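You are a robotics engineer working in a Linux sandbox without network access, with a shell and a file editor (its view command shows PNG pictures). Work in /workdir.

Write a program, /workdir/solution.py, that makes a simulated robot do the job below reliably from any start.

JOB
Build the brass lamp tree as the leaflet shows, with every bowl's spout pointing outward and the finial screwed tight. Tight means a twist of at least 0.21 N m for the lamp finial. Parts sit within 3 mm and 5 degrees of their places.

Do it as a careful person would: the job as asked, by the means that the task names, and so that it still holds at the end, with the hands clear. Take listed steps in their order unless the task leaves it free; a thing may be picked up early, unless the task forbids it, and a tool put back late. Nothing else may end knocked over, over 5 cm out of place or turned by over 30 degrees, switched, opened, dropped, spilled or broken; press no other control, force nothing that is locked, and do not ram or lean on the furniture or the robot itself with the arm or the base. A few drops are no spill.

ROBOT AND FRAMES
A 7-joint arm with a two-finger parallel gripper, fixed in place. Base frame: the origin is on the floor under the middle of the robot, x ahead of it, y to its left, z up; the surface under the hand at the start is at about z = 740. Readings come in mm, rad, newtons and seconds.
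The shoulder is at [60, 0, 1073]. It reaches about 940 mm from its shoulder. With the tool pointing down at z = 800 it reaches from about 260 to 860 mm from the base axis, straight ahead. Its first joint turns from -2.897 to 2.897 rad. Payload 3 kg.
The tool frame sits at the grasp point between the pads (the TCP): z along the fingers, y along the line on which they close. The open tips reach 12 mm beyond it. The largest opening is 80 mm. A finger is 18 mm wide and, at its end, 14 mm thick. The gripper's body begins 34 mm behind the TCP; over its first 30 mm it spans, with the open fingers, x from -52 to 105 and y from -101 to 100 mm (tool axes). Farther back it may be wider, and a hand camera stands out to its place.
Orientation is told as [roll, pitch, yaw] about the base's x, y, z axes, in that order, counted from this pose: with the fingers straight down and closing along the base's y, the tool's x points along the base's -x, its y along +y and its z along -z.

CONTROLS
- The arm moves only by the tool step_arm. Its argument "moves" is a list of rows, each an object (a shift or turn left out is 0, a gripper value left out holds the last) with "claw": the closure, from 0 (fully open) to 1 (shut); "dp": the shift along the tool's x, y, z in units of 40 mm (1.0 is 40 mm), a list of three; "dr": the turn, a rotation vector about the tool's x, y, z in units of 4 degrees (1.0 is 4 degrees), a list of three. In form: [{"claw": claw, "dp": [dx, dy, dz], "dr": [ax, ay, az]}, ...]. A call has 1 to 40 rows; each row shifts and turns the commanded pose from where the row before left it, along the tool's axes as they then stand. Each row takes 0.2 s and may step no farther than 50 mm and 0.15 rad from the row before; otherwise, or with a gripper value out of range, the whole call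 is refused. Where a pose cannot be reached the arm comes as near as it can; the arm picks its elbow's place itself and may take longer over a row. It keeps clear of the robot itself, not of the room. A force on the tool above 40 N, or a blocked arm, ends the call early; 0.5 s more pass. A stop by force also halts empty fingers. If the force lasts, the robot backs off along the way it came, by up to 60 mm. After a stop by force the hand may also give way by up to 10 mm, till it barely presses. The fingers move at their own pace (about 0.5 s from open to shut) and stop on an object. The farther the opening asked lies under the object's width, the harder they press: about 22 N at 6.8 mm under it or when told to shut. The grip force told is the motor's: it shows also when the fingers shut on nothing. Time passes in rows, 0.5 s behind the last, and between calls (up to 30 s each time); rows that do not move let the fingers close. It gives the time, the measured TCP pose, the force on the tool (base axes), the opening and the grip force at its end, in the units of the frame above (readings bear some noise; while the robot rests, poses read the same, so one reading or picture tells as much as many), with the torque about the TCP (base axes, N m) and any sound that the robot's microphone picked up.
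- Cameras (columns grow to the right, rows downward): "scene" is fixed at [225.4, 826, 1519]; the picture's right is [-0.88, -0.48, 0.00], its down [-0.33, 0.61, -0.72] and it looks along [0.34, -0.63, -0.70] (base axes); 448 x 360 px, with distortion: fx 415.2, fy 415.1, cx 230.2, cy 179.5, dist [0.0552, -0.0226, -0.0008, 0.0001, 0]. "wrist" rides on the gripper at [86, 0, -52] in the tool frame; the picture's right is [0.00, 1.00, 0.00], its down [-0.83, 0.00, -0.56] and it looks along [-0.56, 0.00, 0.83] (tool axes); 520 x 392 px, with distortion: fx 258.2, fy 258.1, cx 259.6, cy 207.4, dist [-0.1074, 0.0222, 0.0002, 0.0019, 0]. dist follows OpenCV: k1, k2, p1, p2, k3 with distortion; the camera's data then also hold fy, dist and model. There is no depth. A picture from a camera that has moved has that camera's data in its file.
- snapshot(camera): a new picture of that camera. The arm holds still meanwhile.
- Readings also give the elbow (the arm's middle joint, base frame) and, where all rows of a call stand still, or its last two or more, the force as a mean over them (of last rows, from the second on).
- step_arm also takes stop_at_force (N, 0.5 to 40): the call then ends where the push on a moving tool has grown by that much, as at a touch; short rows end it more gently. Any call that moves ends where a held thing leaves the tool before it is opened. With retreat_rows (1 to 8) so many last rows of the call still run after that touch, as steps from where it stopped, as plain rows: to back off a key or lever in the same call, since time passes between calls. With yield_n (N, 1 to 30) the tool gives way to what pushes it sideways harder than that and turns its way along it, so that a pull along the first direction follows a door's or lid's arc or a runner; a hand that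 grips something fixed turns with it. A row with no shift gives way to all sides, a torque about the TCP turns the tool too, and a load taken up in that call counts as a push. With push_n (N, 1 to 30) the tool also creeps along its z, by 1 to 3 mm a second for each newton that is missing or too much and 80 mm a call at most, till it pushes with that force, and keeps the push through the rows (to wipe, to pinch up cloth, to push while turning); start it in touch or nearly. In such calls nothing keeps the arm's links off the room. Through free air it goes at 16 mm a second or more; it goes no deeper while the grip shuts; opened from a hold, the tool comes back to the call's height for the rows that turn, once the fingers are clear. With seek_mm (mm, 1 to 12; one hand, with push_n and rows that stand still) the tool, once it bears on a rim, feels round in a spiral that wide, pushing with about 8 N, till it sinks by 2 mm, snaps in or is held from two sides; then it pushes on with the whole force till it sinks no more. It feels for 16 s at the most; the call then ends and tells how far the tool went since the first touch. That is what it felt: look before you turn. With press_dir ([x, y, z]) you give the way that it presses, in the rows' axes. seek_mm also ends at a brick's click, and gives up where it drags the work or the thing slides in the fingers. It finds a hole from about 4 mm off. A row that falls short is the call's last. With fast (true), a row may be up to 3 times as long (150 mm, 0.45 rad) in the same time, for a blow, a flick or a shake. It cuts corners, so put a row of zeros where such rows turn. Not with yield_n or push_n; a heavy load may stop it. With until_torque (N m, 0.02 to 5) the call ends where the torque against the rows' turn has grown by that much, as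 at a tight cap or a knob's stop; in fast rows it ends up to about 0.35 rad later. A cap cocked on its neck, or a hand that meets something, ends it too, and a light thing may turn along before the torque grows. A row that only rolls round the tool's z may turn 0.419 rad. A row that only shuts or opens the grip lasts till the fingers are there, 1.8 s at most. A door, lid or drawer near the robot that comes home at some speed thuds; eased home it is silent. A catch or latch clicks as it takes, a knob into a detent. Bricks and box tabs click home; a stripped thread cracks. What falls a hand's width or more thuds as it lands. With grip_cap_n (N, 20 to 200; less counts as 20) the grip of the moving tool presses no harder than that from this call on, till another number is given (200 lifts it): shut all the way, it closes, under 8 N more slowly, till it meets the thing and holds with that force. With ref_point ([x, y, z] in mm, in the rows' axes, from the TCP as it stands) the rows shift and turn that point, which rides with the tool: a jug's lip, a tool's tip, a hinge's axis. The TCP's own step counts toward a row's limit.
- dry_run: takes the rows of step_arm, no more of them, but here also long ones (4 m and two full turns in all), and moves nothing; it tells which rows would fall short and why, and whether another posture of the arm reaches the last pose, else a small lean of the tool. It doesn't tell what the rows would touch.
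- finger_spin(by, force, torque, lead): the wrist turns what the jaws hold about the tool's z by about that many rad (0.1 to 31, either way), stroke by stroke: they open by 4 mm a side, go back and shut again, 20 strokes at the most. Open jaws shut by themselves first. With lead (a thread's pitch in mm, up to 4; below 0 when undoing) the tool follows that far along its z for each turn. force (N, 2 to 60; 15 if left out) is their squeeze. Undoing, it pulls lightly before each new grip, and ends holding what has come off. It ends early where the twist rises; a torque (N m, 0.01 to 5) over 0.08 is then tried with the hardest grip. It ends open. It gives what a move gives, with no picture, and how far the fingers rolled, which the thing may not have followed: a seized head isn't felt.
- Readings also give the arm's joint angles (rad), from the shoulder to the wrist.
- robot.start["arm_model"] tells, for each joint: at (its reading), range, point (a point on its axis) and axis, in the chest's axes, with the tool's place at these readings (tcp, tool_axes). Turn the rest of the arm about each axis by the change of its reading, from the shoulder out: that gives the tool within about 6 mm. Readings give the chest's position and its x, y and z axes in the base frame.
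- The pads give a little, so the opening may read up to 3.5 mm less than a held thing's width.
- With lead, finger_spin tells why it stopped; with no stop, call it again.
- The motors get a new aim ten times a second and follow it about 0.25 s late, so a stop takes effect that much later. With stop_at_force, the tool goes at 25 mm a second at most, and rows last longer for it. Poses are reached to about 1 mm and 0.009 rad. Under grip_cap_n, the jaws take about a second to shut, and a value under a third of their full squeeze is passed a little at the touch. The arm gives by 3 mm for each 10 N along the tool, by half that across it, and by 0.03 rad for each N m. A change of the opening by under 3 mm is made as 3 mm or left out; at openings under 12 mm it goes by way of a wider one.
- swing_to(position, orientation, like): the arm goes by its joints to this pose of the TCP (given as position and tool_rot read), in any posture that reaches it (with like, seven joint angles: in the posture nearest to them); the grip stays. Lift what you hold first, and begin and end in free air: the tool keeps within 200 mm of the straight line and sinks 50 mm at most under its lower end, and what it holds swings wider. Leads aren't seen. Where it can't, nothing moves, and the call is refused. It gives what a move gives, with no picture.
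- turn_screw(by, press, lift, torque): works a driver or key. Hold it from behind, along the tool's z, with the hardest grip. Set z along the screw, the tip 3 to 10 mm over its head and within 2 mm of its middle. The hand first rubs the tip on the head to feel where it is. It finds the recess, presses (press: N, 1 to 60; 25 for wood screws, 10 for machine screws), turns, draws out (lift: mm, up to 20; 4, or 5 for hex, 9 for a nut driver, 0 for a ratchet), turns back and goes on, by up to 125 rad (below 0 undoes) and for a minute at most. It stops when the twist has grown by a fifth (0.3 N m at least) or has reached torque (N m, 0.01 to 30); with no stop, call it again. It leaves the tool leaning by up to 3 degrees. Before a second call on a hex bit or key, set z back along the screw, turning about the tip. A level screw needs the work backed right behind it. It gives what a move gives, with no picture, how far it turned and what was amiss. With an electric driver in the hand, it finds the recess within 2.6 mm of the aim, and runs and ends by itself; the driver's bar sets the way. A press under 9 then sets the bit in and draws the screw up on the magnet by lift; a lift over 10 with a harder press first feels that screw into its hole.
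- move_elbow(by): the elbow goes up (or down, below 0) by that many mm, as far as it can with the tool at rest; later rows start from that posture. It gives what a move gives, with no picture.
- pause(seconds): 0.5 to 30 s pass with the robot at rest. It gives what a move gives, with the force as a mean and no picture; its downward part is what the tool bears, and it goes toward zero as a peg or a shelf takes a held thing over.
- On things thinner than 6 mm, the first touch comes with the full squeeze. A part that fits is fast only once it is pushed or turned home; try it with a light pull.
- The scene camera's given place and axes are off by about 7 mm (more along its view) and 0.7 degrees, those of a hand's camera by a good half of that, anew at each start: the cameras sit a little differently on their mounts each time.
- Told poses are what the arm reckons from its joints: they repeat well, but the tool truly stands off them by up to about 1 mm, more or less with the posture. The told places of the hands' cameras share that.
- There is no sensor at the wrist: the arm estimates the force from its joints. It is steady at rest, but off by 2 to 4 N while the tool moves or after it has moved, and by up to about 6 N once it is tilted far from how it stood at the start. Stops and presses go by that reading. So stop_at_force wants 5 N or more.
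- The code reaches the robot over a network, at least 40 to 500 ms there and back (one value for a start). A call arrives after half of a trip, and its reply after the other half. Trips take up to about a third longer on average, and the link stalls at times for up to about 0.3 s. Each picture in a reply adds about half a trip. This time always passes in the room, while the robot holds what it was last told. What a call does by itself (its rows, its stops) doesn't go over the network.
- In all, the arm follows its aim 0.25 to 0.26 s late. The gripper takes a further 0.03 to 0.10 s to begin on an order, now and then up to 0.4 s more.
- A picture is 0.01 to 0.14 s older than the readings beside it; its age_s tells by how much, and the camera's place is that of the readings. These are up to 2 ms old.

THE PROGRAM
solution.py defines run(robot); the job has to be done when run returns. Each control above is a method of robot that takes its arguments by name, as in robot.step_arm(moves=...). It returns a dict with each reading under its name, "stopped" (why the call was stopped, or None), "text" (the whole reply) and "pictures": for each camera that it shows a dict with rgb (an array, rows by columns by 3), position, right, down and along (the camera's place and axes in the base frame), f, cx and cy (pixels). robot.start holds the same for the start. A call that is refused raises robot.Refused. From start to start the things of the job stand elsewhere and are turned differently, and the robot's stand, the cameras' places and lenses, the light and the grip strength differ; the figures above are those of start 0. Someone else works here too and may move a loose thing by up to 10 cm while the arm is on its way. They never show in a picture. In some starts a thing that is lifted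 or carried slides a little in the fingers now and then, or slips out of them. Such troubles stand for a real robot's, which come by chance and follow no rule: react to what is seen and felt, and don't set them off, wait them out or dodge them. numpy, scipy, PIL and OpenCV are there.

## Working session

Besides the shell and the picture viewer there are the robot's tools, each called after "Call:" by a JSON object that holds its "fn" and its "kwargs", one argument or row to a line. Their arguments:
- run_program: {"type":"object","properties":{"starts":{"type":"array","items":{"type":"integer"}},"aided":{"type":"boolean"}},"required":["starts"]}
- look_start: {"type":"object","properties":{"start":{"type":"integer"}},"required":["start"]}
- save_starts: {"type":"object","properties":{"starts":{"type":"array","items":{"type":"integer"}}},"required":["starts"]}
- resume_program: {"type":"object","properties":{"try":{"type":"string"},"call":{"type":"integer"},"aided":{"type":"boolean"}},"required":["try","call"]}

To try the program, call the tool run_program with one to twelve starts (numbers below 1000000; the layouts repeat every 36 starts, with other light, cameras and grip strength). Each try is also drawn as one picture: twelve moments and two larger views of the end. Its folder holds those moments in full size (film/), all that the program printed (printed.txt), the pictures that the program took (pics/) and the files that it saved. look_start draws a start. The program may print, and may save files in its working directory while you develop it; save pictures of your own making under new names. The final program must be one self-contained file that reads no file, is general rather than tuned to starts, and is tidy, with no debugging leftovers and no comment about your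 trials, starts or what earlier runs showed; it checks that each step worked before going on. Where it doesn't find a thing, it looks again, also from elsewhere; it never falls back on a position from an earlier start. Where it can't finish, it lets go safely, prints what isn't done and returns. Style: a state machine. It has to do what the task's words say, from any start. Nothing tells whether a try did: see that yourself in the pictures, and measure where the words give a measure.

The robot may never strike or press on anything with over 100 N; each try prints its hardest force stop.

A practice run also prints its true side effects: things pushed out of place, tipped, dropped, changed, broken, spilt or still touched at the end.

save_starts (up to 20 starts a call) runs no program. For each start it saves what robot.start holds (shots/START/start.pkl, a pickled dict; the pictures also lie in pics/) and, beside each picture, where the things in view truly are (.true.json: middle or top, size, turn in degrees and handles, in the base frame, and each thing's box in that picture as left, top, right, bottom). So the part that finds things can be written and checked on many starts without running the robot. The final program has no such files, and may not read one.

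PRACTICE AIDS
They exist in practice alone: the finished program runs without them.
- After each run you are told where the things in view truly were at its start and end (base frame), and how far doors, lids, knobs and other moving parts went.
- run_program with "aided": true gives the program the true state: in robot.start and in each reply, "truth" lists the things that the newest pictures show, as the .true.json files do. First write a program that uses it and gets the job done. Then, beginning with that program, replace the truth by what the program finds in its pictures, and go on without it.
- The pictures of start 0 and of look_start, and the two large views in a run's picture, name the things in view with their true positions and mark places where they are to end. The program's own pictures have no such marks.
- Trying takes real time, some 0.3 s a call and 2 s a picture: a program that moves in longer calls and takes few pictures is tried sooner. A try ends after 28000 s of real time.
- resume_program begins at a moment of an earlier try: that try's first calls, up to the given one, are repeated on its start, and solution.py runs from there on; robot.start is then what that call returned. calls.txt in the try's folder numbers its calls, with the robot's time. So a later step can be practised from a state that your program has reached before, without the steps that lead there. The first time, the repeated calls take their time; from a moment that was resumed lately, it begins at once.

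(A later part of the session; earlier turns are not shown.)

```bash
cd /workdir && cat src/00_head.py src/10_geometry.py src/25_kinds.py src/50_arm.py src/60_room.py
```

```text
"""Builds the brass lamp tree: wide cross, brass bowls, stem, narrow cross, copper bowls, finial."""
import collections
import contextlib
import copy
import functools
import itertools
import typing

import cv2
import numpy as np
from scipy.spatial import ConvexHull
from scipy.spatial.transform import Rotation

# --------------------------------------------------------------------------
# Geometry. Lengths are in mm, angles in rad, a pose is a 4 x 4 matrix.
# --------------------------------------------------------------------------
DEG = np.pi / 180
EX, EY, EZ = np.eye(3)


def unit(v):
    return v / np.maximum(np.linalg.norm(v, axis=-1, keepdims=True), 1e-9)


def turn(vector):
    """Rotation matrix of a rotation vector."""
    return cv2.Rodrigues(np.asarray(vector, float))[0]


def turn_vector(matrix):
    return Rotation.from_matrix(matrix).as_rotvec()


def pose(position=(0, 0, 0), axes=np.eye(3)):
    result = np.eye(4)
    result[:3, :3], result[:3, 3] = axes, position
    return result


def spin(angle, axis=EZ):
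    return pose(axes=turn(axis * angle))


def inverse(frame):
    return pose(-frame[:3, :3].T @ frame[:3, 3], frame[:3, :3].T)


def apply(frame, points):
    return np.asarray(points, float) @ frame[:3, :3].T + frame[:3, 3]


def shifted(frame, shift):
    return pose(frame[:3, 3] + shift, frame[:3, :3])


def turned(frame, vector, pivot):
    """The frame turned by a rotation vector about a point."""
    axes = turn(vector)
    return pose(pivot + axes @ (frame[:3, 3] - pivot), axes @ frame[:3, :3])


def heading(vector):
    return np.arctan2(vector[1], vector[0])


def level(angle):
    """Horizontal unit vector of a heading."""
    return np.array([np.cos(angle), np.sin(angle), 0.0])


def wrap(angle, period=2 * np.pi):
    return (angle + period / 2) % period - period / 2


def tilt(frame):
    return np.arccos(np.clip(frame[2, 2], -1, 1))


def gap(a, b):
    """Distance and angle between two poses."""
    return np.linalg.norm(a[:3, 3] - b[:3, 3]), np.linalg.norm(turn_vector(a[:3, :3] @ b[:3, :3].T))


def between(a, b, share):
    axes = turn(share * turn_vector(b[:3, :3] @ a[:3, :3].T)) @ a[:3, :3]
    return pose(a[:3, 3] + share * (b[:3, 3] - a[:3, 3]), axes)


# --------------------------------------------------------------------------
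# The kinds of part: how they can lie, and how the hand can hold them.
# --------------------------------------------------------------------------
TOOL_DOWN = np.diag([-1.0, 1.0, -1.0])


def hand(position, side, lean=0.0):
    """A tool pose with the camera towards the heading 'side'. A lean above 0 lifts the camera's side."""
    return pose(position, turn(EZ * (side + np.pi)) @ turn(EY * lean) @ TOOL_DOWN)


class Grasp(typing.NamedTuple):
    tool: np.ndarray    # the tool's pose in the part's frame
    width: float        # of the part between the pads
    cost: float


def grasps(height, width, sides, leans, backs=(0,), cost=0.0):
    """Grasps across a part's axis. The tool may stand back, so that it holds nearer its tips."""
    return [Grasp(hand(EZ * height, side * DEG, lean * DEG) @ pose(-EZ * back), width, cost + back / 12)
            for side in sides for lean in leans for back in backs]


def pinch(shape, tool):
    """The grasp that the pads get on a shape from a tool pose. It costs the more, the more it relies on friction."""
    points = apply(inverse(tool), shape.skin(1.2))
    beyond = np.maximum(np.abs(points[:, 0]) - 8, np.abs(points[:, 2] - 2) - 8.5)
    between_pads, around = points[beyond < 0], points[beyond < 3]
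    if not len(between_pads):
        return Grasp(tool, 0, np.inf)
    low, high = between_pads[:, 1].min(), between_pads[:, 1].max()
    left, right = between_pads[between_pads[:, 1] < low + 0.4], between_pads[between_pads[:, 1] > high - 0.4]
    askew = np.linalg.norm(left[:, None, ::2] - right[:, ::2], axis=2).min() / (high - low + 1)
    slope = max(around[:, 1].max() - high, low - around[:, 1].min()) / 3
    return Grasp(tool @ pose(EY * (high + low) / 2), np.ceil((high - low) / 2 - 0.3) * 2, (askew / 0.2) ** 2 + (slope / 0.5) ** 2)


class Kind:
    def __init__(self, name, shape, holds, waist, tilts=(0,), symmetry=0, metal='brass', count=1, seat=0.0):
        """Waist: the height at which it is best held. Tilts: those it comes to rest at. Symmetry: so many equal
        turns about its axis, 0 if it is round. Seat: its height on the foot, or on the cross that carries it."""
        self.name, self.shape, self.holds, self.tilts = name, shape, holds, np.array(tilts) * DEG
        self.waist, self.symmetry, self.metal, self.count, self.seat = waist, symmetry, metal, count, seat
        self.boxes = np.array([[shape.points.min(0), shape.points.max(0)]])

    def lowest(self, frame):
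        return apply(frame, self.shape.points)[:, 2].min()

    def resting(self, spot, side, lying, roll=0.0):
        """Its pose on a spot of a level surface, with its top tilted by 'lying' towards the heading 'side'."""
        frame = spin(side) @ spin(lying, EY) @ spin(roll)
        middle = apply(frame, self.shape.middle * EZ)
        return shifted(frame, spot - [middle[0], middle[1], self.lowest(frame)])

    def rests(self):
        """All the ways it may rest at the origin, in coarse steps."""
        rolls = np.arange(0, 360, 20) * DEG / self.symmetry if self.symmetry else [0]
        return [self.resting(np.zeros(3), side * DEG, lying, roll) for lying in self.tilts
                for side in (range(0, 360, 20) if np.sin(lying) > 0.1 else [0]) for roll in rolls]

    def alone(self):
        """The part as an obstacle in its own frame."""
        return Obstacle(self.shape.skin(), 0.8, 4)

    def pinches(self, frame):
        """Grasps from above at any angle to its axis: good enough to take it out of a tight spot."""
        waist = apply(frame, EZ * self.waist)
        holds = [pinch(self.shape, inverse(frame) @ hand(waist, side * DEG, lean * DEG) @ spin(roll * DEG, EX) @ pose(-EZ * back))
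                 for side in range(0, 360, 10) for lean in range(-25, 46, 10) for roll in range(-20, 21, 10) for back in (1, 4, 7)]
        return [hold._replace(cost=hold.cost + 2) for hold in holds if hold.cost < 2.5]

    def turned_by(self, a, b):
        """How far two of its poses are turned against each other, its symmetry aside."""
        if not self.symmetry:
            return np.arccos(np.clip(a[:3, 2] @ b[:3, 2], -1, 1))
        return min(gap(a @ spin(2 * np.pi * k / self.symmetry), b)[1] for k in range(self.symmetry))


class Cross(Kind):
    def __init__(self, name, span, height, bends, hole_turn, seat):
        leans = (-25, -12, 0, 15, 30, 40, 45, 50, 55)
        holds = grasps(20, 28, range(45, 360, 90), leans) + grasps(height + 1, 26, range(0, 360, 15), leans, cost=1.2)
        super().__init__(name, cross_shape(span, height, bends, hole_turn), holds, height - 4, symmetry=4, seat=seat)
        self.span, self.hole_turn, reach = span, hole_turn, span + 9
        self.boxes = np.array([[(-reach, -9, 0), (reach, 9, RING_TOP)], [(-9, -reach, 0), (9, reach, RING_TOP)],
                               [(-13, -13, 0), (13, 13, height)]])


class Bowl(Kind):
    def __init__(self, metal, radii, spout, tipped, cross):
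        shape, holds = BowlShape(radii, spout), []
        for side in range(0, 360, 10):
            upright, on_spout = pinch(shape, hand(EZ * 22, side * DEG)), min((wrap(side, 180) / 52) ** 4, 2.5)
            holds += [Grasp(shifted(hold.tool, upright.tool[:3, 3]), hold.width, hold.cost + on_spout + (hold.tool[:2, 2] ** 2).sum())
                      for hold in grasps(0, upright.width, [side], range(-60, 61, 10), (0, 4))]
        super().__init__(metal + ' bowl', shape, holds, 22, (0, tipped, 180), 1, metal, 4, RING_TOP - PEG)
        self.cross = cross
        self.peg_holds = [Grasp(hand(EZ * 3.5, side * DEG, lean * DEG) @ pose((-6 * np.sign(lean), 0, -9)), 8, 0)
                          for side in range(0, 360, 15) for lean in (-130, -125, -120, 140, 145, 150)]


FOOT = Kind('foot', FOOT_SHAPE, [], 0, symmetry=4)
WIDE = Cross('wide cross', 88, 26, (33.7, 61.6), 0, seat=SHOULDER)
BRASS = Bowl('brass', (8.4, 14.2, 18.5, 20.2, 20.7, 20.7), 8, 43, WIDE)
STEM = Kind('stem', stem_shape(), grasps(25, 32, range(0, 360, 15), range(-140, 141, 10), (0, 4)), 25, (0, 90), seat=116)
NARROW = Cross('narrow cross', 60, 24, (25.6, 41), np.pi / 4, seat=166)
COPPER = Bowl('copper', (7.9, 12.1, 15.1, 17.1, 17.4, 17.2), 7.1, 50, NARROW)
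FINIAL = Kind('finial', finial_shape(), grasps(15, 29, range(0, 360, 15), range(-140, 141, 5), (0, 4, 7)),
              15, (0, 90, 110), seat=196)
FINIAL_HOME = 190.0     # its height once it is screwed down
KINDS = (WIDE, BRASS, STEM, NARROW, COPPER, FINIAL)     # in the leaflet's order


# --------------------------------------------------------------------------
# The arm: its joints, and the calls that move it.
# --------------------------------------------------------------------------
WIDEST = 80.0


class Joints:
    """Forward and inverse kinematics, for many poses at a time."""

    def __init__(self, start):
        model = start['arm_model']
        chest = pose(start['chest position'], np.array(start['chest axes']).T)
        self.zero = np.array(model['at'])
        self.points = apply(chest, model['point'])
        self.axes = unit(np.array(model['axis']) @ chest[:3, :3].T)
        self.tool = chest @ pose(model['tcp'], Rotation.from_matrix(np.array(model['tool_axes']).T).as_matrix())
        self.low, self.high = (np.array(model['range']) + [0.08, -0.08]).T
        self.low[3] = 0.6       # keeps the elbow from stretching
        self.shoulder = self.points[0]

    def forward(self, angles):
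        """Tool poses, and each joint's point and axis."""
        frames, points, axes = np.tile(np.eye(4), (len(angles), 1, 1)), [], []
        for point, axis, change in zip(self.points, self.axes, (angles - self.zero).T):
            points.append(frames[:, :3, :3] @ point + frames[:, :3, 3])
            axes.append(frames[:, :3, :3] @ axis)
            link = np.tile(np.eye(4), (len(angles), 1, 1))
            link[:, :3, :3] = Rotation.from_rotvec(change[:, None] * axis).as_matrix()
            link[:, :3, 3] = point - link[:, :3, :3] @ point
            frames = frames @ link
        return frames @ self.tool, np.stack(points, 1), np.stack(axes, 1)

    def strain(self, angles):
        """Grows from 0 as joints near their ends, and as the elbow and the forearm roll aside."""
        room = np.minimum(angles - self.low, self.high - angles)
        return (np.maximum(1 - room / 0.45, 0) ** 2).sum(-1) + 0.25 * angles[..., 2] ** 2 + 0.1 * angles[..., 4] ** 2

    def inverse(self, goals, seeds=None, rounds=40):
        """Joint angles for tool poses, and which poses they reach. Without seeds, easy postures are sought."""
        goals = np.asarray(goals)
        angles = self.first_guess(goals) if seeds is None else np.array(seeds, float)
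        for count in range(rounds):
            tools, points, axes = self.forward(angles)
            twist = Rotation.from_matrix(goals[:, :3, :3] @ tools[:, :3, :3].transpose(0, 2, 1)).as_rotvec()
            error = np.c_[(goals - tools)[:, :3, 3] / 300, twist]
            slopes = np.concatenate([np.cross(axes, tools[:, None, :3, 3] - points) / 300, axes], 2)
            back = slopes @ np.linalg.inv(slopes.transpose(0, 2, 1) @ slopes + 2e-3 * np.eye(6))
            change = (back @ error[..., None])[..., 0]
            if seeds is None and count < rounds - 8:
                nudged = angles[:, None] + 1e-3 * np.eye(7)
                wish = -80 * (self.strain(nudged) - self.strain(angles)[:, None])[..., None]
                change += (wish - back @ (slopes.transpose(0, 2, 1) @ wish))[..., 0]
            change /= np.maximum(np.abs(change).max(1, keepdims=True) / 0.4, 1)
            angles = np.clip(angles + change, self.low, self.high)
        return angles, np.abs(error).max(1) < 2e-3

    def first_guess(self, goals):
        bearing = heading((goals[:, :3, 3] - 200 * goals[:, :3, 2] - self.shoulder).T)
        roll = wrap(bearing - heading(goals[:, :3, 1].T) + np.pi / 2 - self.middle_roll) + self.middle_roll
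        angles = np.tile([0, 0.3, 0, 1.9, 0, 0.95, 0], (len(goals), 1))
        angles[:, 0], angles[:, 6] = bearing, roll
        return angles

    @property
    def middle_roll(self):
        return (self.low[6] + self.high[6]) / 2


class Arm:
    def __init__(self, robot):
        self.robot, self.claw = robot, 0.0
        self.joints = Joints(robot.start)
        self.lens = Lens(robot.start['pictures']['wrist'])
        self.note(robot.start)

    def note(self, reply, aim=None):
        """Takes in the readings of a reply. The aim is the commanded pose, if the call ran to its end."""
        self.tool = pose(reply['position'], Rotation.from_euler('xyz', reply['tool_rot']).as_matrix() @ TOOL_DOWN)
        self.angles, self.width = np.array(reply['joint angles']), reply['grip_width']
        self.force, self.stopped, self.text = np.array(reply['wrist_force']), reply['stopped'], reply['text']
        kept = aim is not None and not self.stopped and gap(aim, self.tool)[0] < 6
        self.aim, self.settled = aim if kept else self.tool, False

    def line(self, goal, step=20.0, rest=3, about=np.zeros(3), **options):
        """Goes straight to a pose, at step mm a row. The point 'about' of the tool frame is the one to go straight."""
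        start, end = self.aim @ pose(about), goal @ pose(about)
        distance, angle = gap(start, end)
        count = int(max(distance / step, angle / min(0.12, step / 100))) + 1
        poses = [between(start, end, k / count) @ pose(-about) for k in range(count + 1)] + [goal] * rest
        rows = [inverse(a) @ b for a, b in zip(poses, poses[1:])]
        rows = [{'claw': self.claw, 'dp': (row[:3, 3] / 40).tolist(),
                 'dr': (turn_vector(row[:3, :3]) / (4 * DEG)).tolist()} for row in rows]
        for first in range(0, len(rows), 40):
            reply = self.robot.step_arm(moves=rows[first:first + 40], **options)
            self.note(reply, poses[min(first + 40, len(rows))])
            if self.stopped:
                return False
        self.settled = rest >= 3
        return True

    def home_in(self, goal):
        """Goes to a pose and takes out what friction in the joints leaves over."""
        reached = self.line(goal, step=10)
        for _ in range(3):
            distance, angle = gap(goal, self.tool)
            if not reached or distance > 6 or (distance < 0.3 and angle < 0.3 * DEG):
                break
            reached = self.line(goal @ inverse(self.tool) @ self.aim)
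        return reached

    def swing(self, goal, angles):
        orientation = Rotation.from_matrix(goal[:3, :3] @ TOOL_DOWN).as_euler('xyz')
        self.note(self.robot.swing_to(position=goal[:3, 3].tolist(), orientation=orientation.tolist(),
                                      like=angles.tolist()), goal)
        return not self.stopped

    def grip(self, width):
        claw = float(np.clip(1 - width / WIDEST, 0, 1))
        if claw != self.claw:
            self.claw = claw
            self.note(self.robot.step_arm(moves=[{'claw': claw}] * 3), self.aim)
            self.settled = True

    def seek(self, reach):
        """Presses the held part down lightly and feels round for the way in."""
        self.note(self.robot.step_arm(moves=[{'claw': self.claw}] * 5, push_n=8, seek_mm=reach,
                                      press_dir=(-self.aim[2, :3]).tolist()))

    def spin(self, angle, torque):
        reply = self.robot.finger_spin(by=angle, force=15, torque=torque, lead=1)
        self.note(reply)
        self.claw = 1 - self.width / WIDEST
        return reply

    def rest(self, seconds=0.5):
        self.note(self.robot.pause(seconds=seconds), self.aim)
        self.settled = True

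    def look(self):
        if not self.settled:
            self.rest()
        return View(self.lens, self.robot.snapshot(camera='wrist')['pictures']['wrist'], self.tool, self.width)


# --------------------------------------------------------------------------
# Keeping clear of things. Moving bodies are boxes or balls, obstacles are points and solid blocks.
# --------------------------------------------------------------------------
HAND_BOXES = np.array([
    [(-21, -102, -62), (21, 102, -34)], [(-27, -102, -78), (27, 102, -62)], [(-32, -102, -107), (32, 102, -78)],
    [(-52, -17, -82), (-20, 17, -40)], [(20, -8, -98), (60, 8, -74)], [(58, -8, -88), (80, 8, -63)],
    [(74, -16, -85), (92, 16, -52)], [(88, -16, -76), (106, 16, -43)],
    [(-48, -48, -150), (48, 48, -107)], [(-32, -92, -148), (32, 92, -107)], [(-52, -52, -270), (52, 52, -150)]], float)
FINGER_BOXES = np.array([[(-9, 0, -7), (9, 14.5, 12)], [(-10, 7, -14), (10, 20, -6)],
                         [(-10.5, 11, -22), (10.5, 26, -14)], [(-10.5, 0, -34), (10.5, 26, -21)]], float)
LINK_RADIUS = 62.0
BOARD_SIDE, BOARD_THICKNESS = 280.0, 16.0


def hand_boxes(width):
    finger = FINGER_BOXES + EY * width / 2
    return np.vstack([HAND_BOXES, finger, np.sort(finger * [1, -1, 1], axis=1)])


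def into(frames, points):
    """Points of the base frame as each of many frames has them."""
    return (points - frames[:, None, :3, 3]) @ frames[:, :3, :3]


def box_distance(points, boxes):
    """From points to the nearest of some boxes; below 0 inside."""
    points = points.astype(np.float32)
    nearest = np.full(points.shape[:-1], 1e4, np.float32)
    for low, high in boxes.astype(np.float32):
        x, y, z = (np.maximum(low[k] - points[..., k], points[..., k] - high[k]) for k in range(3))
        outside = np.sqrt(np.maximum(x, 0) ** 2 + np.maximum(y, 0) ** 2 + np.maximum(z, 0) ** 2)
        nearest = np.minimum(nearest, outside + np.minimum(np.maximum(np.maximum(x, y), z), 0))
    return nearest


class Obstacle:
    CELL = 30.0

    def __init__(self, points, least, easy, block=None):
        """Nothing may come nearer than 'least'; from 'easy' on, the distance doesn't matter."""
        self.points, self.least, self.easy, self.block = points, least, easy, block
        cells, index = np.unique(np.floor(points / self.CELL), axis=0, return_inverse=True)
        self.clumps = [points[index.ravel() == k] for k in range(len(cells))]
        self.centres = np.array([clump.mean(0) for clump in self.clumps])
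        self.radii = np.array([np.linalg.norm(clump - clump.mean(0), axis=1).max() for clump in self.clumps])

    @classmethod
    def solid(cls, frame, low, high, least, easy, spacing=7.0):
        corners = cuboid(low, high)
        edges = [np.linspace(a, b, int(np.linalg.norm(b - a) / spacing) + 2)
                 for a, b in itertools.combinations(corners, 2) if (a != b).sum() == 1]
        return cls(apply(frame, np.vstack(edges)), least, easy, (inverse(frame), np.array([[low, high]], float)))

    def from_block(self, points):
        return box_distance(apply(self.block[0], points), self.block[1])

    def from_boxes(self, frames, boxes, enough):
        """Distance from boxes that ride with each of the frames, as far as it is under 'enough'."""
        distance = np.full(len(frames), float(enough))
        if self.block:
            corners = np.vstack([cuboid(*box) for box in boxes])
            placed = corners @ frames[:, :3, :3].transpose(0, 2, 1) + frames[:, None, :3, 3]
            distance = np.minimum(distance, self.from_block(placed).min(1))
        spots = frames[:, :3, 3]
        away = box_distance(self.centres, np.array([[spots.min(0), spots.max(0)]]))
        near = np.flatnonzero(away < np.linalg.norm(boxes, axis=2).max() + self.CELL + enough)
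        close = box_distance(into(frames, self.centres[near]), boxes) - self.radii[near] < distance[:, None]
        for clump, rows in zip(near, close.T):
            rows = np.flatnonzero(rows & (distance > 0))
            if len(rows):
                distance[rows] = np.minimum(distance[rows], box_distance(into(frames[rows], self.clumps[clump]), boxes).min(1))
        return distance

    def from_balls(self, centres):
        spaces = np.linalg.norm(centres[..., None, :] - self.centres, axis=-1) - self.radii
        distance = spaces.min(-1)
        return (np.minimum(distance, self.from_block(centres)) if self.block else distance).min(1) - LINK_RADIUS

    def cost(self, distance, extra):
        room = (distance - extra - self.least) / (self.easy - self.least)
        return np.where(room < 0, np.inf, np.maximum(1 - room, 0) ** 2)


def crowding(obstacles, paths, boxes, extra=0.0):
    """For each path of frames: 0 where the boxes stay well clear, more as they come near, infinite if too near."""
    total = np.zeros(len(paths))
    for obstacle in obstacles:
        alive = np.flatnonzero(np.isfinite(total))
        if len(alive):
            distance = obstacle.from_boxes(paths[alive].reshape(-1, 4, 4), boxes, obstacle.easy + extra)
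            total[alive] += obstacle.cost(distance.reshape(len(alive), -1).min(1), extra)
    return total


def link_crowding(obstacles, joints, angles, extra=0.0):
    """The same for the forearm and the wrist in some postures."""
    _, points, axes = joints.forward(angles)
    elbow, wrist = points[:, 3], points[:, 5]
    balls = [wrist + share * (elbow - wrist) for share in (0, 0.2, 0.4, 0.7, 1)]
    balls += [wrist + side * 45 * axes[:, 5] for side in (-1, 1)]
    return sum(obstacle.cost(obstacle.from_balls(np.stack(balls, 1)), extra) for obstacle in obstacles)


def sweep(frames, shift, spacing=16.0):
    """For each frame, the path along a straight shift (one for all, or one for each)."""
    shares = np.linspace(0, 1, int(np.linalg.norm(shift, axis=-1).max() / spacing) + 2)
    paths = np.repeat(np.asarray(frames)[:, None], len(shares), 1)
    paths[..., :3, 3] += shares[:, None] * shift[..., None, :]
    return paths
```

```bash
cd /workdir && cat src/65_scene.py src/70_travel.py
```

```text
# --------------------------------------------------------------------------
# What the program knows about the table and the things on it.
# --------------------------------------------------------------------------
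LEAFLET_WIDTH, LEAFLET_LENGTH, LEAFLET_LEAN = 420.0, 297.0, 27 * DEG
LEAFLET_SHAPE = Shape([cuboid((0, -LEAFLET_WIDTH / 2, 0), (1, LEAFLET_WIDTH / 2, LEAFLET_LENGTH))])


class Part:
    def __init__(self, kind, frame, support=0.0):
        self.kind, self.frame, self.support = kind, frame, support
        self.made_for = self.made = None

    @property
    def middle(self):
        return apply(self.frame, self.kind.shape.middle * EZ)

    @property
    def drawn(self):
        return self.kind.shape, self.frame

    @property
    def upturned(self):
        return isinstance(self.kind, Bowl) and tilt(self.frame) > 130 * DEG

    def obstacle(self, least=1.5, easy=9.0):
        if self.made_for is None or self.made_for[0] is not self.frame or self.made_for[1] != least:
            self.made_for = self.frame, least
            self.made = Obstacle(apply(self.frame, self.kind.shape.skin()), least, easy)
        return self.made


class Place(typing.NamedTuple):
    frame: np.ndarray       # where a part is to be
    base: Part = None       # the foot or the cross that takes it; None on the table
    entry: float = 0.0      # how far above that the two meet
    cost: float = 0.0


class Scene:
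    def __init__(self):
        self.table = 740.0
        self.outline = self.foot = self.leaflet = None
        self.boards, self.loose, self.built = [], [], []
        self.furniture, self.unknown = [], []     # obstacles that stay; those that haven't been looked at yet

    def furnish(self):
        """Makes the obstacles that stay where they are."""
        self.furniture = [Obstacle.solid(pose(EZ * self.table), (-2e3, -2e3, -100), (2e3, 2e3, 0), 1.8, 6, 5e3)]
        half = BOARD_SIDE / 2
        self.furniture += [Obstacle.solid(board, (-half, -half, -BOARD_THICKNESS), (half, half, 0), 1.8, 6)
                           for board in self.boards]
        if self.leaflet is not None:
            self.furniture.append(Obstacle.solid(self.leaflet, (0, -LEAFLET_WIDTH / 2, 0),
                                                 (150, LEAFLET_WIDTH / 2, LEAFLET_LENGTH), 7, 35, 12))

    def all_of(self, kind):
        return [part for part in self.built + self.loose if part.kind is kind]

    def next_kind(self):
        """The kind whose turn it is, or None if all parts are on the lamp."""
        return next((kind for kind in KINDS if sum(part.kind is kind for part in self.built) < kind.count), None)

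    def forget(self, part):
        for parts in self.built, self.loose:
            if part in parts:
                parts.remove(part)

    def lamp(self, built=None):
        if self.foot is None:
            return []
        return [part.obstacle(4.0, 16.0) for part in [self.foot, *(self.built if built is None else built)]]

    def obstacles(self, without=(), built=None):
        built = [part for part in (self.built if built is None else built) if part not in without]
        return self.furniture + self.unknown + self.lamp(built) + [part.obstacle() for part in self.loose if part not in without]

    def drawn(self, without=()):
        """Shapes and poses of what may hide other things in a picture."""
        things = [part.drawn for part in [self.foot, *self.built, *self.loose] if part and part not in without]
        return things if self.leaflet is None else things + [(LEAFLET_SHAPE, self.leaflet)]

    def ground(self, spots, margin=0.0):
        """Height of the table or the board under some spots."""
        spots = np.asarray(spots, float)
        height = np.full(spots.shape[:-1], self.table)
        for board in self.boards:
            on_board = np.abs(apply(inverse(board), spots)[..., :2]).max(-1) < BOARD_SIDE / 2 + margin
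            height = np.where(on_board, board[2, 3], height)
        return height

    def bearing(self, spots, kind):
        """The least and the greatest height at which a part at these spots may have its lowest point."""
        reach = kind.shape.radius
        sunk = PEG if isinstance(kind, Bowl) else 0
        return np.maximum(self.ground(spots, -reach) - sunk, self.table), self.ground(spots, reach / 3)

    def seats(self, kind, built):
        """Where on the lamp a part may go, with the parts 'built' on it."""
        if isinstance(kind, Bowl):
            cross = next(part for part in built if part.kind is kind.cross)
            frames = [cross.frame @ spin(k * np.pi / 2) @ pose((cross.kind.span, 0, kind.seat)) for k in range(4)]
            return [Place(frame, cross, PEG) for frame in frames if all(gap(frame, part.frame)[0] > 20 for part in built)]
        turns = kind.hole_turn + np.arange(4) * np.pi / 2 if isinstance(kind, Cross) else np.arange(0, 360, 15) * DEG
        frames = [self.foot.frame @ pose(EZ * kind.seat) @ spin(angle) for angle in turns]
        if kind is STEM:
            frames += [frame @ pose(2 * kind.shape.middle) @ spin(np.pi, EX) for frame in frames]
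        return [Place(frame, self.foot, ROD_TOP - kind.seat) for frame in frames]

    def seat_of(self, part):
        """The seat that a part on the lamp is in."""
        seats = self.seats(part.kind, [other for other in self.built if other is not part])
        return min(seats, key=lambda seat: gap(seat.frame, part.frame)[0] + gap(seat.frame, part.frame)[1])

    def lamp_before(self, kind):
        """The parts that will be on the lamp when a kind's turn comes."""
        built = []
        for earlier in KINDS[:KINDS.index(kind)]:
            built += [Part(earlier, seat.frame) for seat in self.seats(earlier, built)[:earlier.count]]
        return built

    def free_spots(self, part, shoulder):
        """Some spots of the table with the most room round them, in easy reach."""
        reach, bearing = np.mgrid[330:660:20, -np.pi:np.pi:3 * DEG].reshape(2, -1)
        spots = np.c_[shoulder[0] + reach * np.cos(bearing), shoulder[1] + reach * np.sin(bearing), np.full(len(reach), self.table)]
        outline = self.outline[:, :2].astype(np.float32)
        rooms = [[cv2.pointPolygonTest(outline, spot.tolist(), True) - 25 for spot in spots[:, :2]]]
        rooms += [obstacle.from_block(spots) for obstacle in self.furniture[1:]]
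        rooms += [np.linalg.norm((spots - other.middle)[:, :2], axis=1) - (160 if other is self.foot else other.kind.shape.radius)
                  for other in [self.foot, *self.loose] if other is not part]
        room = np.min(rooms, axis=0) - np.abs(part.kind.shape.points[:, :2]).max()
        worth = np.minimum(room, 80) - np.abs(reach - 470) / 12 - np.linalg.norm(spots - part.middle, axis=1) / 25
        chosen = []
        for k in np.argsort(-worth):
            if room[k] > 8 and len(chosen) < 6 and all(np.linalg.norm(spots[k] - spot) > 70 for spot in chosen):
                chosen.append(spots[k])
        return chosen


# --------------------------------------------------------------------------
# Getting the hand from place to place.
# --------------------------------------------------------------------------
APPROACH = 45.0     # the hand comes and goes straight over this distance
FINGER_ROOM = 5.0   # the least by which the fingers open beyond a part's width


class Trouble(Exception):
    """A step did not go as planned."""


class Unreachable(Trouble):
    """There is no way to a pose; the arm has not moved."""


class Pilot:
    SWING_ROOM = 18.0   # swings keep this much more distance
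    CRUISE = 125.0      # and this height over the table

    def __init__(self, arm, scene):
        self.arm, self.scene, self.joints = arm, scene, arm.joints
        self.held = None    # the part in the fingers, and its pose in the tool frame
        self.grip = np.eye(4)

    def postures(self, tools, obstacles, shift=None):
        """Joint angles for tool poses (at the end of a straight shift, if given) and what they cost."""
        angles, reached = self.joints.inverse(tools)
        cost = self.joints.strain(angles) + link_crowding(obstacles, self.joints, angles)
        if shift is not None:
            first = angles
            angles, also = self.joints.inverse(sweep(tools, shift, 1e4)[:, -1], first, 14)
            reached &= also & (np.abs(angles - first).max(1) < 0.35 + np.linalg.norm(shift, axis=-1) / 200)
            cost = np.maximum(cost, self.joints.strain(angles) + link_crowding(obstacles, self.joints, angles))
        return angles, np.where(reached, cost, np.inf)

    def path_is_clear(self, tools, angles=None, extra=0.0):
        obstacles = self.scene.obstacles(without=[self.held])
        cost = crowding(obstacles, tools[None], hand_boxes(self.arm.width), extra)[0]
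        if self.held and np.isfinite(cost):
            cost += crowding(obstacles, (tools @ self.grip)[None], self.held.kind.boxes, extra)[0]
        if angles is not None:
            cost += link_crowding(obstacles, self.joints, angles, extra / 2).max()
        return np.isfinite(cost)

    def joint_path(self, start, end):
        angles = np.linspace(start, end, int(np.abs(end - start).max() / 0.035) + 3)
        return self.joints.forward(angles)[0], angles

    def swing_is_clear(self, start, end):
        return self.path_is_clear(*self.joint_path(start, end), self.SWING_ROOM)

    def raised(self, tool, angles, height):
        """The pose over a tool pose at a height, drawn in where the arm can't reach it, and its posture."""
        rise = height - tool[2, 3]
        if rise < 10:
            return tool, angles
        inward = unit((self.joints.shoulder - tool[:3, 3]) * [1, 1, 0])
        for pull in (0, 0.4, 0.8, -0.4):
            path = sweep([tool], rise * (EZ + pull * inward))[0]
            over, reached = self.joints.inverse(path[-1:], [angles], 20)
            if reached[0] and np.abs(over[0] - angles).max() < 0.35 + rise / 200 and self.path_is_clear(path[1:], None, -1):
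                return path[-1], over[0]
        return None

    def travel(self, goal, angles):
        """Up, across by the joints, and down again, no higher than the things in the way demand."""
        lowest = max(min(self.arm.tool[2, 3], goal[2, 3]), self.scene.table + self.CRUISE)
        for by_middle, height in itertools.product((False, True), np.arange(lowest, lowest + 401, 50)):
            start = self.raised(self.arm.aim, self.arm.angles, height)
            end = start and self.raised(goal, angles, height)
            if not end:
                continue
            stops = [start[1], end[1]]
            if by_middle:
                stops.insert(1, np.array([(start[1][0] + end[1][0]) / 2, -0.15, 0, 2.0, 0, 1.2, (start[1][6] + end[1][6]) / 2]))
            if all(self.swing_is_clear(a, b) for a, b in zip(stops, stops[1:])):
                if start[0] is not self.arm.aim:
                    self.go(start[0], step=35, rest=0)
                for stop in stops[1:-1]:
                    self.swing(self.joints.forward(stop[None])[0][0], stop)
                self.swing(*end)
                if end[0] is not goal:
                    self.go(goal, step=30)
                return
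        raise Unreachable('there is no free way for the arm')

    def swing(self, goal, angles, depth=0):
        """Swings by the joints, in shorter stretches where the tool would stray far from the straight line."""
        tools, stops = self.joint_path(self.arm.angles, angles)
        spots = tools[:, :3, 3]
        stray = np.linalg.norm(spots - np.linspace(spots[0], spots[-1], len(spots)), axis=1).max()
        if stray < 150 and spots[:, 2].min() > min(spots[0, 2], spots[-1, 2]) - 35:
            try:
                if not self.arm.swing(goal, angles):
                    raise Trouble('the arm was stopped on its way')
                return
            except self.arm.robot.Refused:
                pass
        if depth >= 3:
            raise Trouble('the arm refuses the way')
        half = len(stops) // 2
        self.swing(tools[half], stops[half], depth + 1)
        self.swing(goal, angles, depth + 1)

    def go(self, goal, **options):
        if not self.arm.line(goal, **options):
            raise Trouble('the arm was stopped on its way')

    def reach(self, goal, angles):
        """Goes straight if the goal is near, the way free and the posture alike, else travels."""
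        distance, angle = gap(self.arm.aim, goal)
        tools = np.array([between(self.arm.aim, goal, share) for share in np.linspace(0, 1, 12)])
        if (distance < 160 and angle < 50 * DEG and np.abs(angles - self.arm.angles).max() < 1.0
                and self.joints.inverse(tools[-1:], [self.arm.angles], 20)[1][0] and self.path_is_clear(tools[1:], None, 2)):
            self.go(goal, step=25)
        else:
            self.travel(goal, angles)

    def reach_pose(self, goal):
        angles, cost = self.postures([goal], self.scene.obstacles([self.held]))
        if np.isinf(cost[0]):
            raise Unreachable('a pose is out of reach')
        self.reach(goal, angles[0])

    def opening(self, path, width, without):
        """The widest opening, round a part of some width, that leaves the hand room along a path."""
        obstacles = self.scene.obstacles([without])
        rooms = np.array([16, 12, 8, FINGER_ROOM])
        costs = [crowding(obstacles, path[None], hand_boxes(width + room))[0] - room / 25 for room in rooms]
        return min(width + (rooms[np.argmin(costs)] if np.isfinite(min(costs)) else FINGER_ROOM), WIDEST)

    def view_of(self, target, distances, slopes, unlike=(), without=(), sides=np.arange(0, 360, 20) * DEG, slope_cost=0.25):
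        """Takes a picture of a point from a free, near place, from another side than the views 'unlike'.
        Distances and slopes (degrees down) are in the order of liking."""
        choices = list(itertools.product(enumerate(distances), enumerate(slopes), sides))
        tools = np.array([looking(target, distance, side, slope * DEG) for (_, distance), (_, slope), side in choices])
        cost = np.array([0.5 * a + slope_cost * b for (a, _), (b, _), _ in choices])
        eyes = (tools @ CAMERA_IN_TOOL)[:, :3, 3]
        for view in unlike:
            apart = np.arccos(np.clip(unit(eyes - target) @ unit(view.camera[:3, 3] - target), -1, 1))
            cost += 6 * np.maximum(1 - apart / (40 * DEG), 0)
        for obstacle in self.scene.lamp([part for part in self.scene.built if part not in without]):
            if self.scene.foot not in without or obstacle is not self.scene.foot.made:
                cost += 2.5 * hidden_share(obstacle.points[::3], eyes, target)
        obstacles = self.scene.obstacles()
        cost += 0.3 * crowding(obstacles, tools[:, None], hand_boxes(self.arm.width), self.SWING_ROOM + 2)
        best = np.argsort(cost)[:120]
        angles, strain = self.postures(tools[best], obstacles)
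        cost = cost[best] + strain + 0.25 * np.abs(angles - self.arm.angles).max(1)
        for choice in np.argsort(cost)[:4]:
            if np.isfinite(cost[choice]):
                try:
                    self.reach(tools[best[choice]], angles[choice])
                    return self.arm.look()
                except Unreachable:
                    continue
        raise Trouble('there is no place to look from')


def looking(target, distance, side, slope):
    """The tool pose whose camera looks at a point from the heading 'side', down by 'slope'."""
    tool = hand((0, 0, 0), side, slope - 55.8 * DEG)
    camera = tool @ CAMERA_IN_TOOL
    return shifted(tool, target - camera[:3, 2] * distance - camera[:3, 3])


def hidden_share(points, eyes, target):
    """Roughly how much of a small thing at the target these points hide from each eye."""
    lines = unit(eyes - target)
    along = lines @ (points - target).T
    aside = np.sqrt(np.maximum(((points - target) ** 2).sum(1) - along ** 2, 0))
    return np.minimum(((along > 20) & (aside < 26)).sum(1) / 20, 1)
```

Call:
{"fn": "run_program", "kwargs": {
  "starts": [0,3,4],
  "aided": true
}}

```text
start 0: the program ran to its end; ended at 1735 s after 1004 calls; force stops 0; side effects: none; picture: runs/015_start0/film.png
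truly, at the start (base frame, mm): lamp tree foot middle [732.0, 121.0, 842.0], turned 177.0 degrees; brass lamp bowl middle [518.0, 385.0, 753.0], turned -92.0 degrees; brass lamp bowl middle [511.0, 282.0, 753.0], turned -94.0 degrees; brass lamp bowl middle [471.0, 473.0, 753.0], turned 165.0 degrees; brass lamp bowl middle [611.0, 305.0, 759.0], turned -69.0 degrees; copper lamp bowl middle [496.0, -24.0, 753.0], turned 115.0 degrees; copper lamp bowl middle [551.0, -221.0, 748.0], turned -24.0 degrees; copper lamp bowl middle [470.0, -135.0, 753.0], turned -39.0 degrees; copper lamp bowl middle [465.0, -313.0, 753.0], turned -121.0 degrees; wide lamp cross middle [758.0, 349.0, 769.0], turned 3.0 degrees; lamp stem middle [848.0, -3.0, 765.0], turned 83.0 degrees; narrow lamp cross middle [833.0, -263.0, 768.0], turned 117.0 degrees; lamp finial middle [710.0, 1.0, 754.0], turned 40.0 degrees; copper bowl board middle [705.0, -185.0, 748.0], turned -90.0 degrees
truly, at the end (base frame, mm): lamp tree foot middle [731.0, 122.0, 842.0], turned 179.0 degrees; brass lamp bowl middle [729.0, 31.0, 845.0], turned -1.0 degrees; brass lamp bowl middle [823.0, 121.0, 846.0], turned 89.0 degrees; brass lamp bowl middle [732.0, 215.0, 846.0], turned 178.0 degrees; brass lamp bowl middle [639.0, 124.0, 845.0], turned -89.0 degrees; copper lamp bowl middle [776.0, 168.0, 922.0], turned 137.0 degrees; copper lamp bowl middle [685.0, 167.0, 921.0], turned -134.0 degrees; copper lamp bowl middle [777.0, 78.0, 921.0], turned 46.0 degrees; copper lamp bowl middle [687.0, 77.0, 921.0], turned -44.0 degrees; wide lamp cross middle [731.0, 123.0, 843.0], turned -1.0 degrees; lamp stem middle [731.0, 123.0, 881.0], turned -169.0 degrees; narrow lamp cross middle [731.0, 122.0,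 918.0], turned -134.0 degrees; lamp finial middle [485.0, 155.0, 754.0], turned -48.0 degrees; lamp tree leaflet middle [997.0, 185.0, 873.0], turned -95.0 degrees; brass bowl board middle [705.0, 415.0, 748.0], turned -90.0 degrees
Not finished: gave up finding all parts.
Not mounted: 1 x brass bowl, 1 x finial
The finial is not screwed tight.
clock 1735 {'survey': 9, 'examine': 34, 'pick': 18, 'turn_bowl': 4, 'recover': 1}

start 3: the program ran to its end; ended at 1417 s after 785 calls; force stops 0; side effects: none; picture: runs/015_start3/film.png
truly, at the start (base frame, mm): lamp tree foot middle [562.0, -7.0, 842.0], turned 20.0 degrees; brass lamp bowl middle [374.0, 255.0, 753.0], turned 65.0 degrees; brass lamp bowl middle [519.0, 279.0, 759.0], turned 85.0 degrees; brass lamp bowl middle [450.0, 407.0, 749.0], turned -170.0 degrees; brass lamp bowl middle [511.0, 206.0, 759.0], turned -69.0 degrees; copper lamp bowl middle [385.0, -136.0, 753.0], turned -170.0 degrees; copper lamp bowl middle [512.0, -394.0, 759.0], turned -69.0 degrees; copper lamp bowl middle [388.0, -278.0, 753.0], turned -64.0 degrees; copper lamp bowl middle [323.0, -313.0, 753.0], turned -20.0 degrees; wide lamp cross middle [655.0, 295.0, 769.0], turned -45.0 degrees; lamp stem middle [703.0, -128.0, 765.0], turned 62.0 degrees; narrow lamp cross middle [664.0, -433.0, 766.0], turned 71.0 degrees; lamp finial middle [738.0, 40.0, 754.0], turned -152.0 degrees; copper bowl board middle [605.0, -285.0, 748.0], turned -90.0 degrees
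truly, at the end (base frame, mm): lamp tree foot middle [562.0, -7.0, 842.0], turned 20.0 degrees; brass lamp bowl middle [475.0, -38.0, 845.0], turned -71.0 degrees; brass lamp bowl middle [593.0, -94.0, 845.0], turned 19.0 degrees; brass lamp bowl middle [648.0, 24.0, 846.0], turned 109.0 degrees; brass lamp bowl middle [530.0, 80.0, 846.0], turned -160.0 degrees; copper lamp bowl middle [694.0, -52.0, 753.0], turned 109.0 degrees; copper lamp bowl middle [534.0, -64.0, 921.0], turned -26.0 degrees; copper lamp bowl middle [619.0, -33.0, 921.0], turned 80.0 degrees; copper lamp bowl middle [504.0, 20.0, 921.0], turned -114.0 degrees; wide lamp cross middle [561.0, -7.0, 843.0], turned -160.0 degrees; lamp stem middle [561.0, -7.0, 881.0], turned 175.0 degrees; narrow lamp cross middle [562.0, -7.0, 918.0], turned -115.0 degrees; lamp finial middle [314.0, 397.0, 755.0], turned 130.0 degrees; lamp tree leaflet middle [886.0, 72.0, 873.0], turned -89.0 degrees; copper bowl board middle [605.0, -285.0, 748.0], turned -90.0 degrees; brass bowl board middle [605.0, 315.0, 748.0], turned -90.0 degrees
Not finished: gave up putting in the copper bowl.
Not mounted: 2 x copper bowl, 1 x finial
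The finial is not screwed tight.
clock 1417 {'survey': 6, 'examine': 26, 'pick': 17, 'turn_bowl': 2, 'recover': 3}

start 4: the program ran to its end; ended at 1802 s after 1050 calls; force stops 0; side effects: none; picture: runs/015_start4/film.png
truly, at the start (base frame, mm): lamp tree foot middle [694.0, 56.0, 842.0], turned 172.0 degrees; brass lamp bowl middle [611.0, 402.0, 759.0], turned -104.0 degrees; brass lamp bowl middle [551.0, 235.0, 749.0], turned -103.0 degrees; brass lamp bowl middle [468.0, 390.0, 753.0], turned -21.0 degrees; brass lamp bowl middle [439.0, 489.0, 753.0], turned 154.0 degrees; copper lamp bowl middle [609.0, -74.0, 753.0], turned 167.0 degrees; copper lamp bowl middle [572.0, -362.0, 751.0], turned 22.0 degrees; copper lamp bowl middle [505.0, -214.0, 753.0], turned -49.0 degrees; copper lamp bowl middle [633.0, -288.0, 759.0], turned 89.0 degrees; wide lamp cross middle [755.0, 345.0, 769.0], turned -45.0 degrees; lamp stem middle [761.0, -146.0, 781.0], turned -147.0 degrees; narrow lamp cross middle [781.0, -387.0, 767.0], turned 112.0 degrees; lamp finial middle [845.0, 125.0, 754.0], turned 3.0 degrees
truly, at the end (base frame, mm): lamp tree foot middle [693.0, 56.0, 842.0], turned 171.0 degrees; brass lamp bowl middle [783.0, 37.0, 845.0], turned 79.0 degrees; brass lamp bowl middle [603.0, 75.0, 845.0], turned -99.0 degrees; brass lamp bowl middle [712.0, 146.0, 845.0], turned 168.0 degrees; brass lamp bowl middle [674.0, -34.0, 845.0], turned -12.0 degrees; copper lamp bowl middle [733.0, 6.0, 921.0], turned 37.0 degrees; copper lamp bowl middle [654.0, 106.0, 921.0], turned -143.0 degrees; copper lamp bowl middle [644.0, 17.0, 921.0], turned -51.0 degrees; copper lamp bowl middle [743.0, 95.0, 921.0], turned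 127.0 degrees; wide lamp cross middle [693.0, 56.0, 843.0], turned -12.0 degrees; lamp stem middle [693.0, 56.0, 881.0], turned -81.0 degrees; narrow lamp cross middle [693.0, 56.0, 918.0], turned -52.0 degrees; lamp finial middle [693.0, 56.0, 959.0], turned -58.0 degrees; lamp tree leaflet middle [996.0, 42.0, 873.0], turned -87.0 degrees; brass bowl board middle [705.0, 365.0, 748.0], turned -90.0 degrees
Not finished: gave up finding all parts.
Not mounted: 1 x brass bowl
clock 1802 {'survey': 9, 'examine': 35, 'pick': 20, 'turn_bowl': 6, 'recover': 3}
```

```bash
cd /workdir && cut -c1-150 runs/015_start0/log.txt | sed -n 1,140p
```

```text
      joints allow a turn about the tool's z of : [2.094, -4.538]
      mean force : [0.67, 1.09, 0.34]
      joints allow a turn about the tool's z of : [3.142, -4.712]
      mean force : [0.51, 0.98, 0.64]
      joints allow a turn about the tool's z of : [3.142, -4.712]
      mean force : [0.42, 1.01, 0.71]
      joints allow a turn about the tool's z of : [3.142, -4.712]
      mean force : [0.4, 1.02, 0.73]
      joints allow a turn about the tool's z of : [3.142, -4.712]
   8 c0 calibrate v1-3 cpu0 
      mean force : [-0.38, 0.65, -0.73]
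      joints allow a turn about the tool's z of : [2.094, -3.665]
      mean force : [0.23, 2.53, -0.29]
      mean force : [-0.89, 0.62, 0.38]
      mean force : [-1.13, 1.27, 1.67]
      mean force : [0.37, 0.06, 0.61]
      mean force : [-0.04, 1.44, 0.21]
      mean force : [1.52, 1.19, 0.67]
  32 c8 survey v4-10 cpu7 
      mean force : [-0.06, 0.96, 0.05]
      mean force : [-1.0, 0.54, -0.62]
      mean force : [0.23, 0.52, 1.05]
  53 c28 sight_foot v11-13 cpu1 [730.9 121.2 739.8 y1.9 t0.0@0]
      mean force : [0.42, 0.53, 0.7]
      mean force : [0.37, 1.38, -0.09]
  63 c37 examine v14-15 cpu3 wide cross [756.9 347.6 755.9 y2.3 t0.0@101] s0.54
      joints allow a turn about the tool's z of : [2.618, -3.84]
      mean force : [-0.37, 1.2, 0.82]
      joints allow a turn about the tool's z of : [4.189, -1.92]
      mean force : [1.22, 1.79, 0.56]
  76 c43 examine v16-17 cpu3 narrow cross [831.3 -263.4 756.3 y26.4 t0.0@-9] s0.58
      mean force : [0.4, 1.78, -0.91]
      mean force : [2.03, 0.44, -0.24]
  87 c50 examine v18-19 cpu4 copper bowl [556.4 -209.3 740.9 y-101.6 t49.7@-123] s0.54
      mean force : [1.33, 1.69, 0.43]
      joints allow a turn about the tool's z of : [3.84, -2.967]
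      joints allow a turn about the tool's z of : [3.84, -2.793]
      mean force : [1.67, 1.28, 0.98]
      joints allow a turn about the tool's z of : [2.793, -4.538]
  99 c56 examine v20-21 cpu4 copper bowl [466.9 -314.9 739.3 y148.2 t0.0@-106] s0.47
      joints allow a turn about the tool's z of : [2.793, -4.538]
      mean force : [0.58, 1.75, -0.58]
      joints allow a turn about the tool's z of : [1.92, -4.712]
      joints allow a turn about the tool's z of : [1.92, -4.014]
      mean force : [0.95, 2.01, 0.25]
      joints allow a turn about the tool's z of : [3.84, -3.316]
 114 c62 examine v22-23 cpu5 copper bowl [470.7 -134.0 740.0 y-130.1 t7.1@64] s0.54
      joints allow a turn about the tool's z of : [3.491, -2.094]
      mean force : [1.37, 1.17, 0.0]
      joints allow a turn about the tool's z of : [3.316, -3.316]
      joints allow a turn about the tool's z of : [2.618, -3.316]
      mean force : [-0.8, 1.04, 1.59]
      joints allow a turn about the tool's z of : [4.712, -1.571]
 129 c70 examine v24-25 cpu4 copper bowl [491.9 -25.7 740.1 y23.9 t0.0@-81] s0.52
      joints allow a turn about the tool's z of : [4.189, -1.396]
      mean force : [-0.02, 1.51, -1.18]
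      joints allow a turn about the tool's z of : [6.109, -1.396]
      joints allow a turn about the tool's z of : [6.109, -1.222]
      mean force : [0.35, 0.5, 0.59]
      joints allow a turn about the tool's z of : [4.363, -2.269]
      joints allow a turn about the tool's z of : [4.363, -2.269]
      mean force : [0.01, 1.34, 0.84]
      joints allow a turn about the tool's z of : [3.665, -3.491]
 151 c78 examine v26-28 cpu6 finial [689.0 -16.1 753.9 y39.0 t88.4@39] s0.34
      joints allow a turn about the tool's z of : [3.491, -3.491]
      mean force : [-0.19, 1.62, 1.06]
      joints allow a turn about the tool's z of : [4.887, -1.745]
      joints allow a turn about the tool's z of : [4.887, -1.745]
      mean force : [0.16, 0.79, 0.45]
      joints allow a turn about the tool's z of : [3.142, -3.142]
      joints allow a turn about the tool's z of : [3.142, -3.142]
      mean force : [-0.09, 1.78, 0.54]
      joints allow a turn about the tool's z of : [2.094, -4.538]
 173 c90 examine v29-31 cpu5 stem [847.0 -4.3 739.8 y-0.8 t0.0@-66] s0.45
      joints allow a turn about the tool's z of : [1.92, -4.363]
      mean force : [-0.11, -0.1, 0.65]
      joints allow a turn about the tool's z of : [1.222, -5.236]
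      mean force : [-0.5, 1.66, -0.13]
      mean force : [-0.33, 1.88, 0.01]
      joints allow a turn about the tool's z of : [3.84, -3.316]
 193 c102 examine v32-34 cpu6 brass bowl [614.4 306.7 745.6 y-158.2 t0.0@30] s0.45
      joints allow a turn about the tool's z of : [3.665, -3.316]
      mean force : [1.08, 1.27, 0.36]
      joints allow a turn about the tool's z of : [4.014, -2.793]
      joints allow a turn about the tool's z of : [4.014, -2.793]
      mean force : [0.71, 0.89, -0.06]
      joints allow a turn about the tool's z of : [2.967, -4.363]
 207 c112 examine v35-36 cpu3 brass bowl [514.9 280.3 740.5 y175.7 t0.0@-169] s0.57
      joints allow a turn about the tool's z of : [2.967, -4.189]
      mean force : [-0.06, 2.01, 0.73]
      joints allow a turn about the tool's z of : [3.84, -2.967]
      joints allow a turn about the tool's z of : [3.84, -2.793]
      mean force : [0.45, 1.84, 0.83]
      joints allow a turn about the tool's z of : [2.793, -4.363]
 220 c120 examine v37-38 cpu3 brass bowl [522.3 383.7 740.7 y178.4 t0.0@171] s0.55
      mean force : [-0.91, 1.82, 0.72]
      joints allow a turn about the tool's z of : [2.094, -4.189]
      joints allow a turn about the tool's z of : [2.094, -4.189]
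      mean force : [1.03, 1.46, 0.45]
      joints allow a turn about the tool's z of : [3.665, -3.316]
 231 c128 examine v39-40 cpu3 brass bowl [469.6 468.1 739.0 y73.8 t0.0@-114] s0.53
 231 c134 examine v cpu0 -
 231 c134 choose v cpu1  finial [689.0 -16.1 753.9 y39.0 t88.4@39] cost 6.1 L3/0 w29 own 0.3 to table
      mean force : [0.8, 1.0, 0.24]
      joints allow a turn about the tool's z of : [3.665, -3.316]
      joints allow a turn about the tool's z of : [3.142, -2.618]
      mean force : [0.82, 1.11, 1.2]
      joints allow a turn about the tool's z of : [3.316, -3.491]
       settle v41 finial d[0. 0. 0.] r[-0.1  0.2  0.3] s0.39
      joints allow a turn about the tool's z of : [3.316, -3.491]
      mean force : [0.25, 0.28, 2.08]
      joints allow a turn about the tool's z of : [3.316, -3.491]
      mean force : [1.08, 0.11, 1.12]
      joints allow a turn about the tool's z of : [3.316, -3.491]
      mean force : [1.1, 0.11, 1.06]
      joints allow a turn about the tool's z of : [3.316, -3.491]
      mean force : [-0.64, 0.56, -1.87]
      joints allow a turn about the tool's z of : [3.316, -3.491]
       feel v42 d[-1.3  0.3  0.8] r[ 1.5 -0.3 -0.3] s0.69
 253 c134 pick v41-42 cpu0  w 28.3
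      joints allow a turn about the tool's z of : [3.316, -3.491]
      mean force : [-0.86, 1.05, 0.4]
      joints allow a turn about the tool's z of : [3.142, -4.014]
 258 c145 carry v cpu0  [460.2 144.7 754.3 y40.0 t90.0@40] L5/1 slide 0 cost 1.6
       feel v43 d[0. 0. 0.] r[ 0. -0.  0.] s0.71
 258 c148 aim v43-43 cpu0  [460.2 144.7 754.3 y40.0 t90.0@40]
      mean force : [-0.26, 1.32, 0.23]
      joints allow a turn about the tool's z of : [3.142, -4.014]
      mean force : [0.03, 1.18, 0.63]
      joints allow a turn about the tool's z of : [3.142, -4.014]
 262 c149 lower v cpu0  short -0.0 F [0.  1.2 0.7]
      mean force : [0.03, 1.21, 1.51]
      joints allow a turn about the tool's z of : [3.142, -4.014]
      mean force : [0.96, 0.39, 0.55]
      joints allow a turn about the tool's z of : [3.142, -4.014]
 266 c151 release v cpu0 
       settle v44 finial d[-1.1  0.7  0.1] r[-0.1  0.2  0.7] s0.10
 266 c153 check v44-44 cpu0 
      mean force : [1.08, 0.37, 0.53]
      joints allow a turn about the tool's z of : [3.142, -4.014]
```

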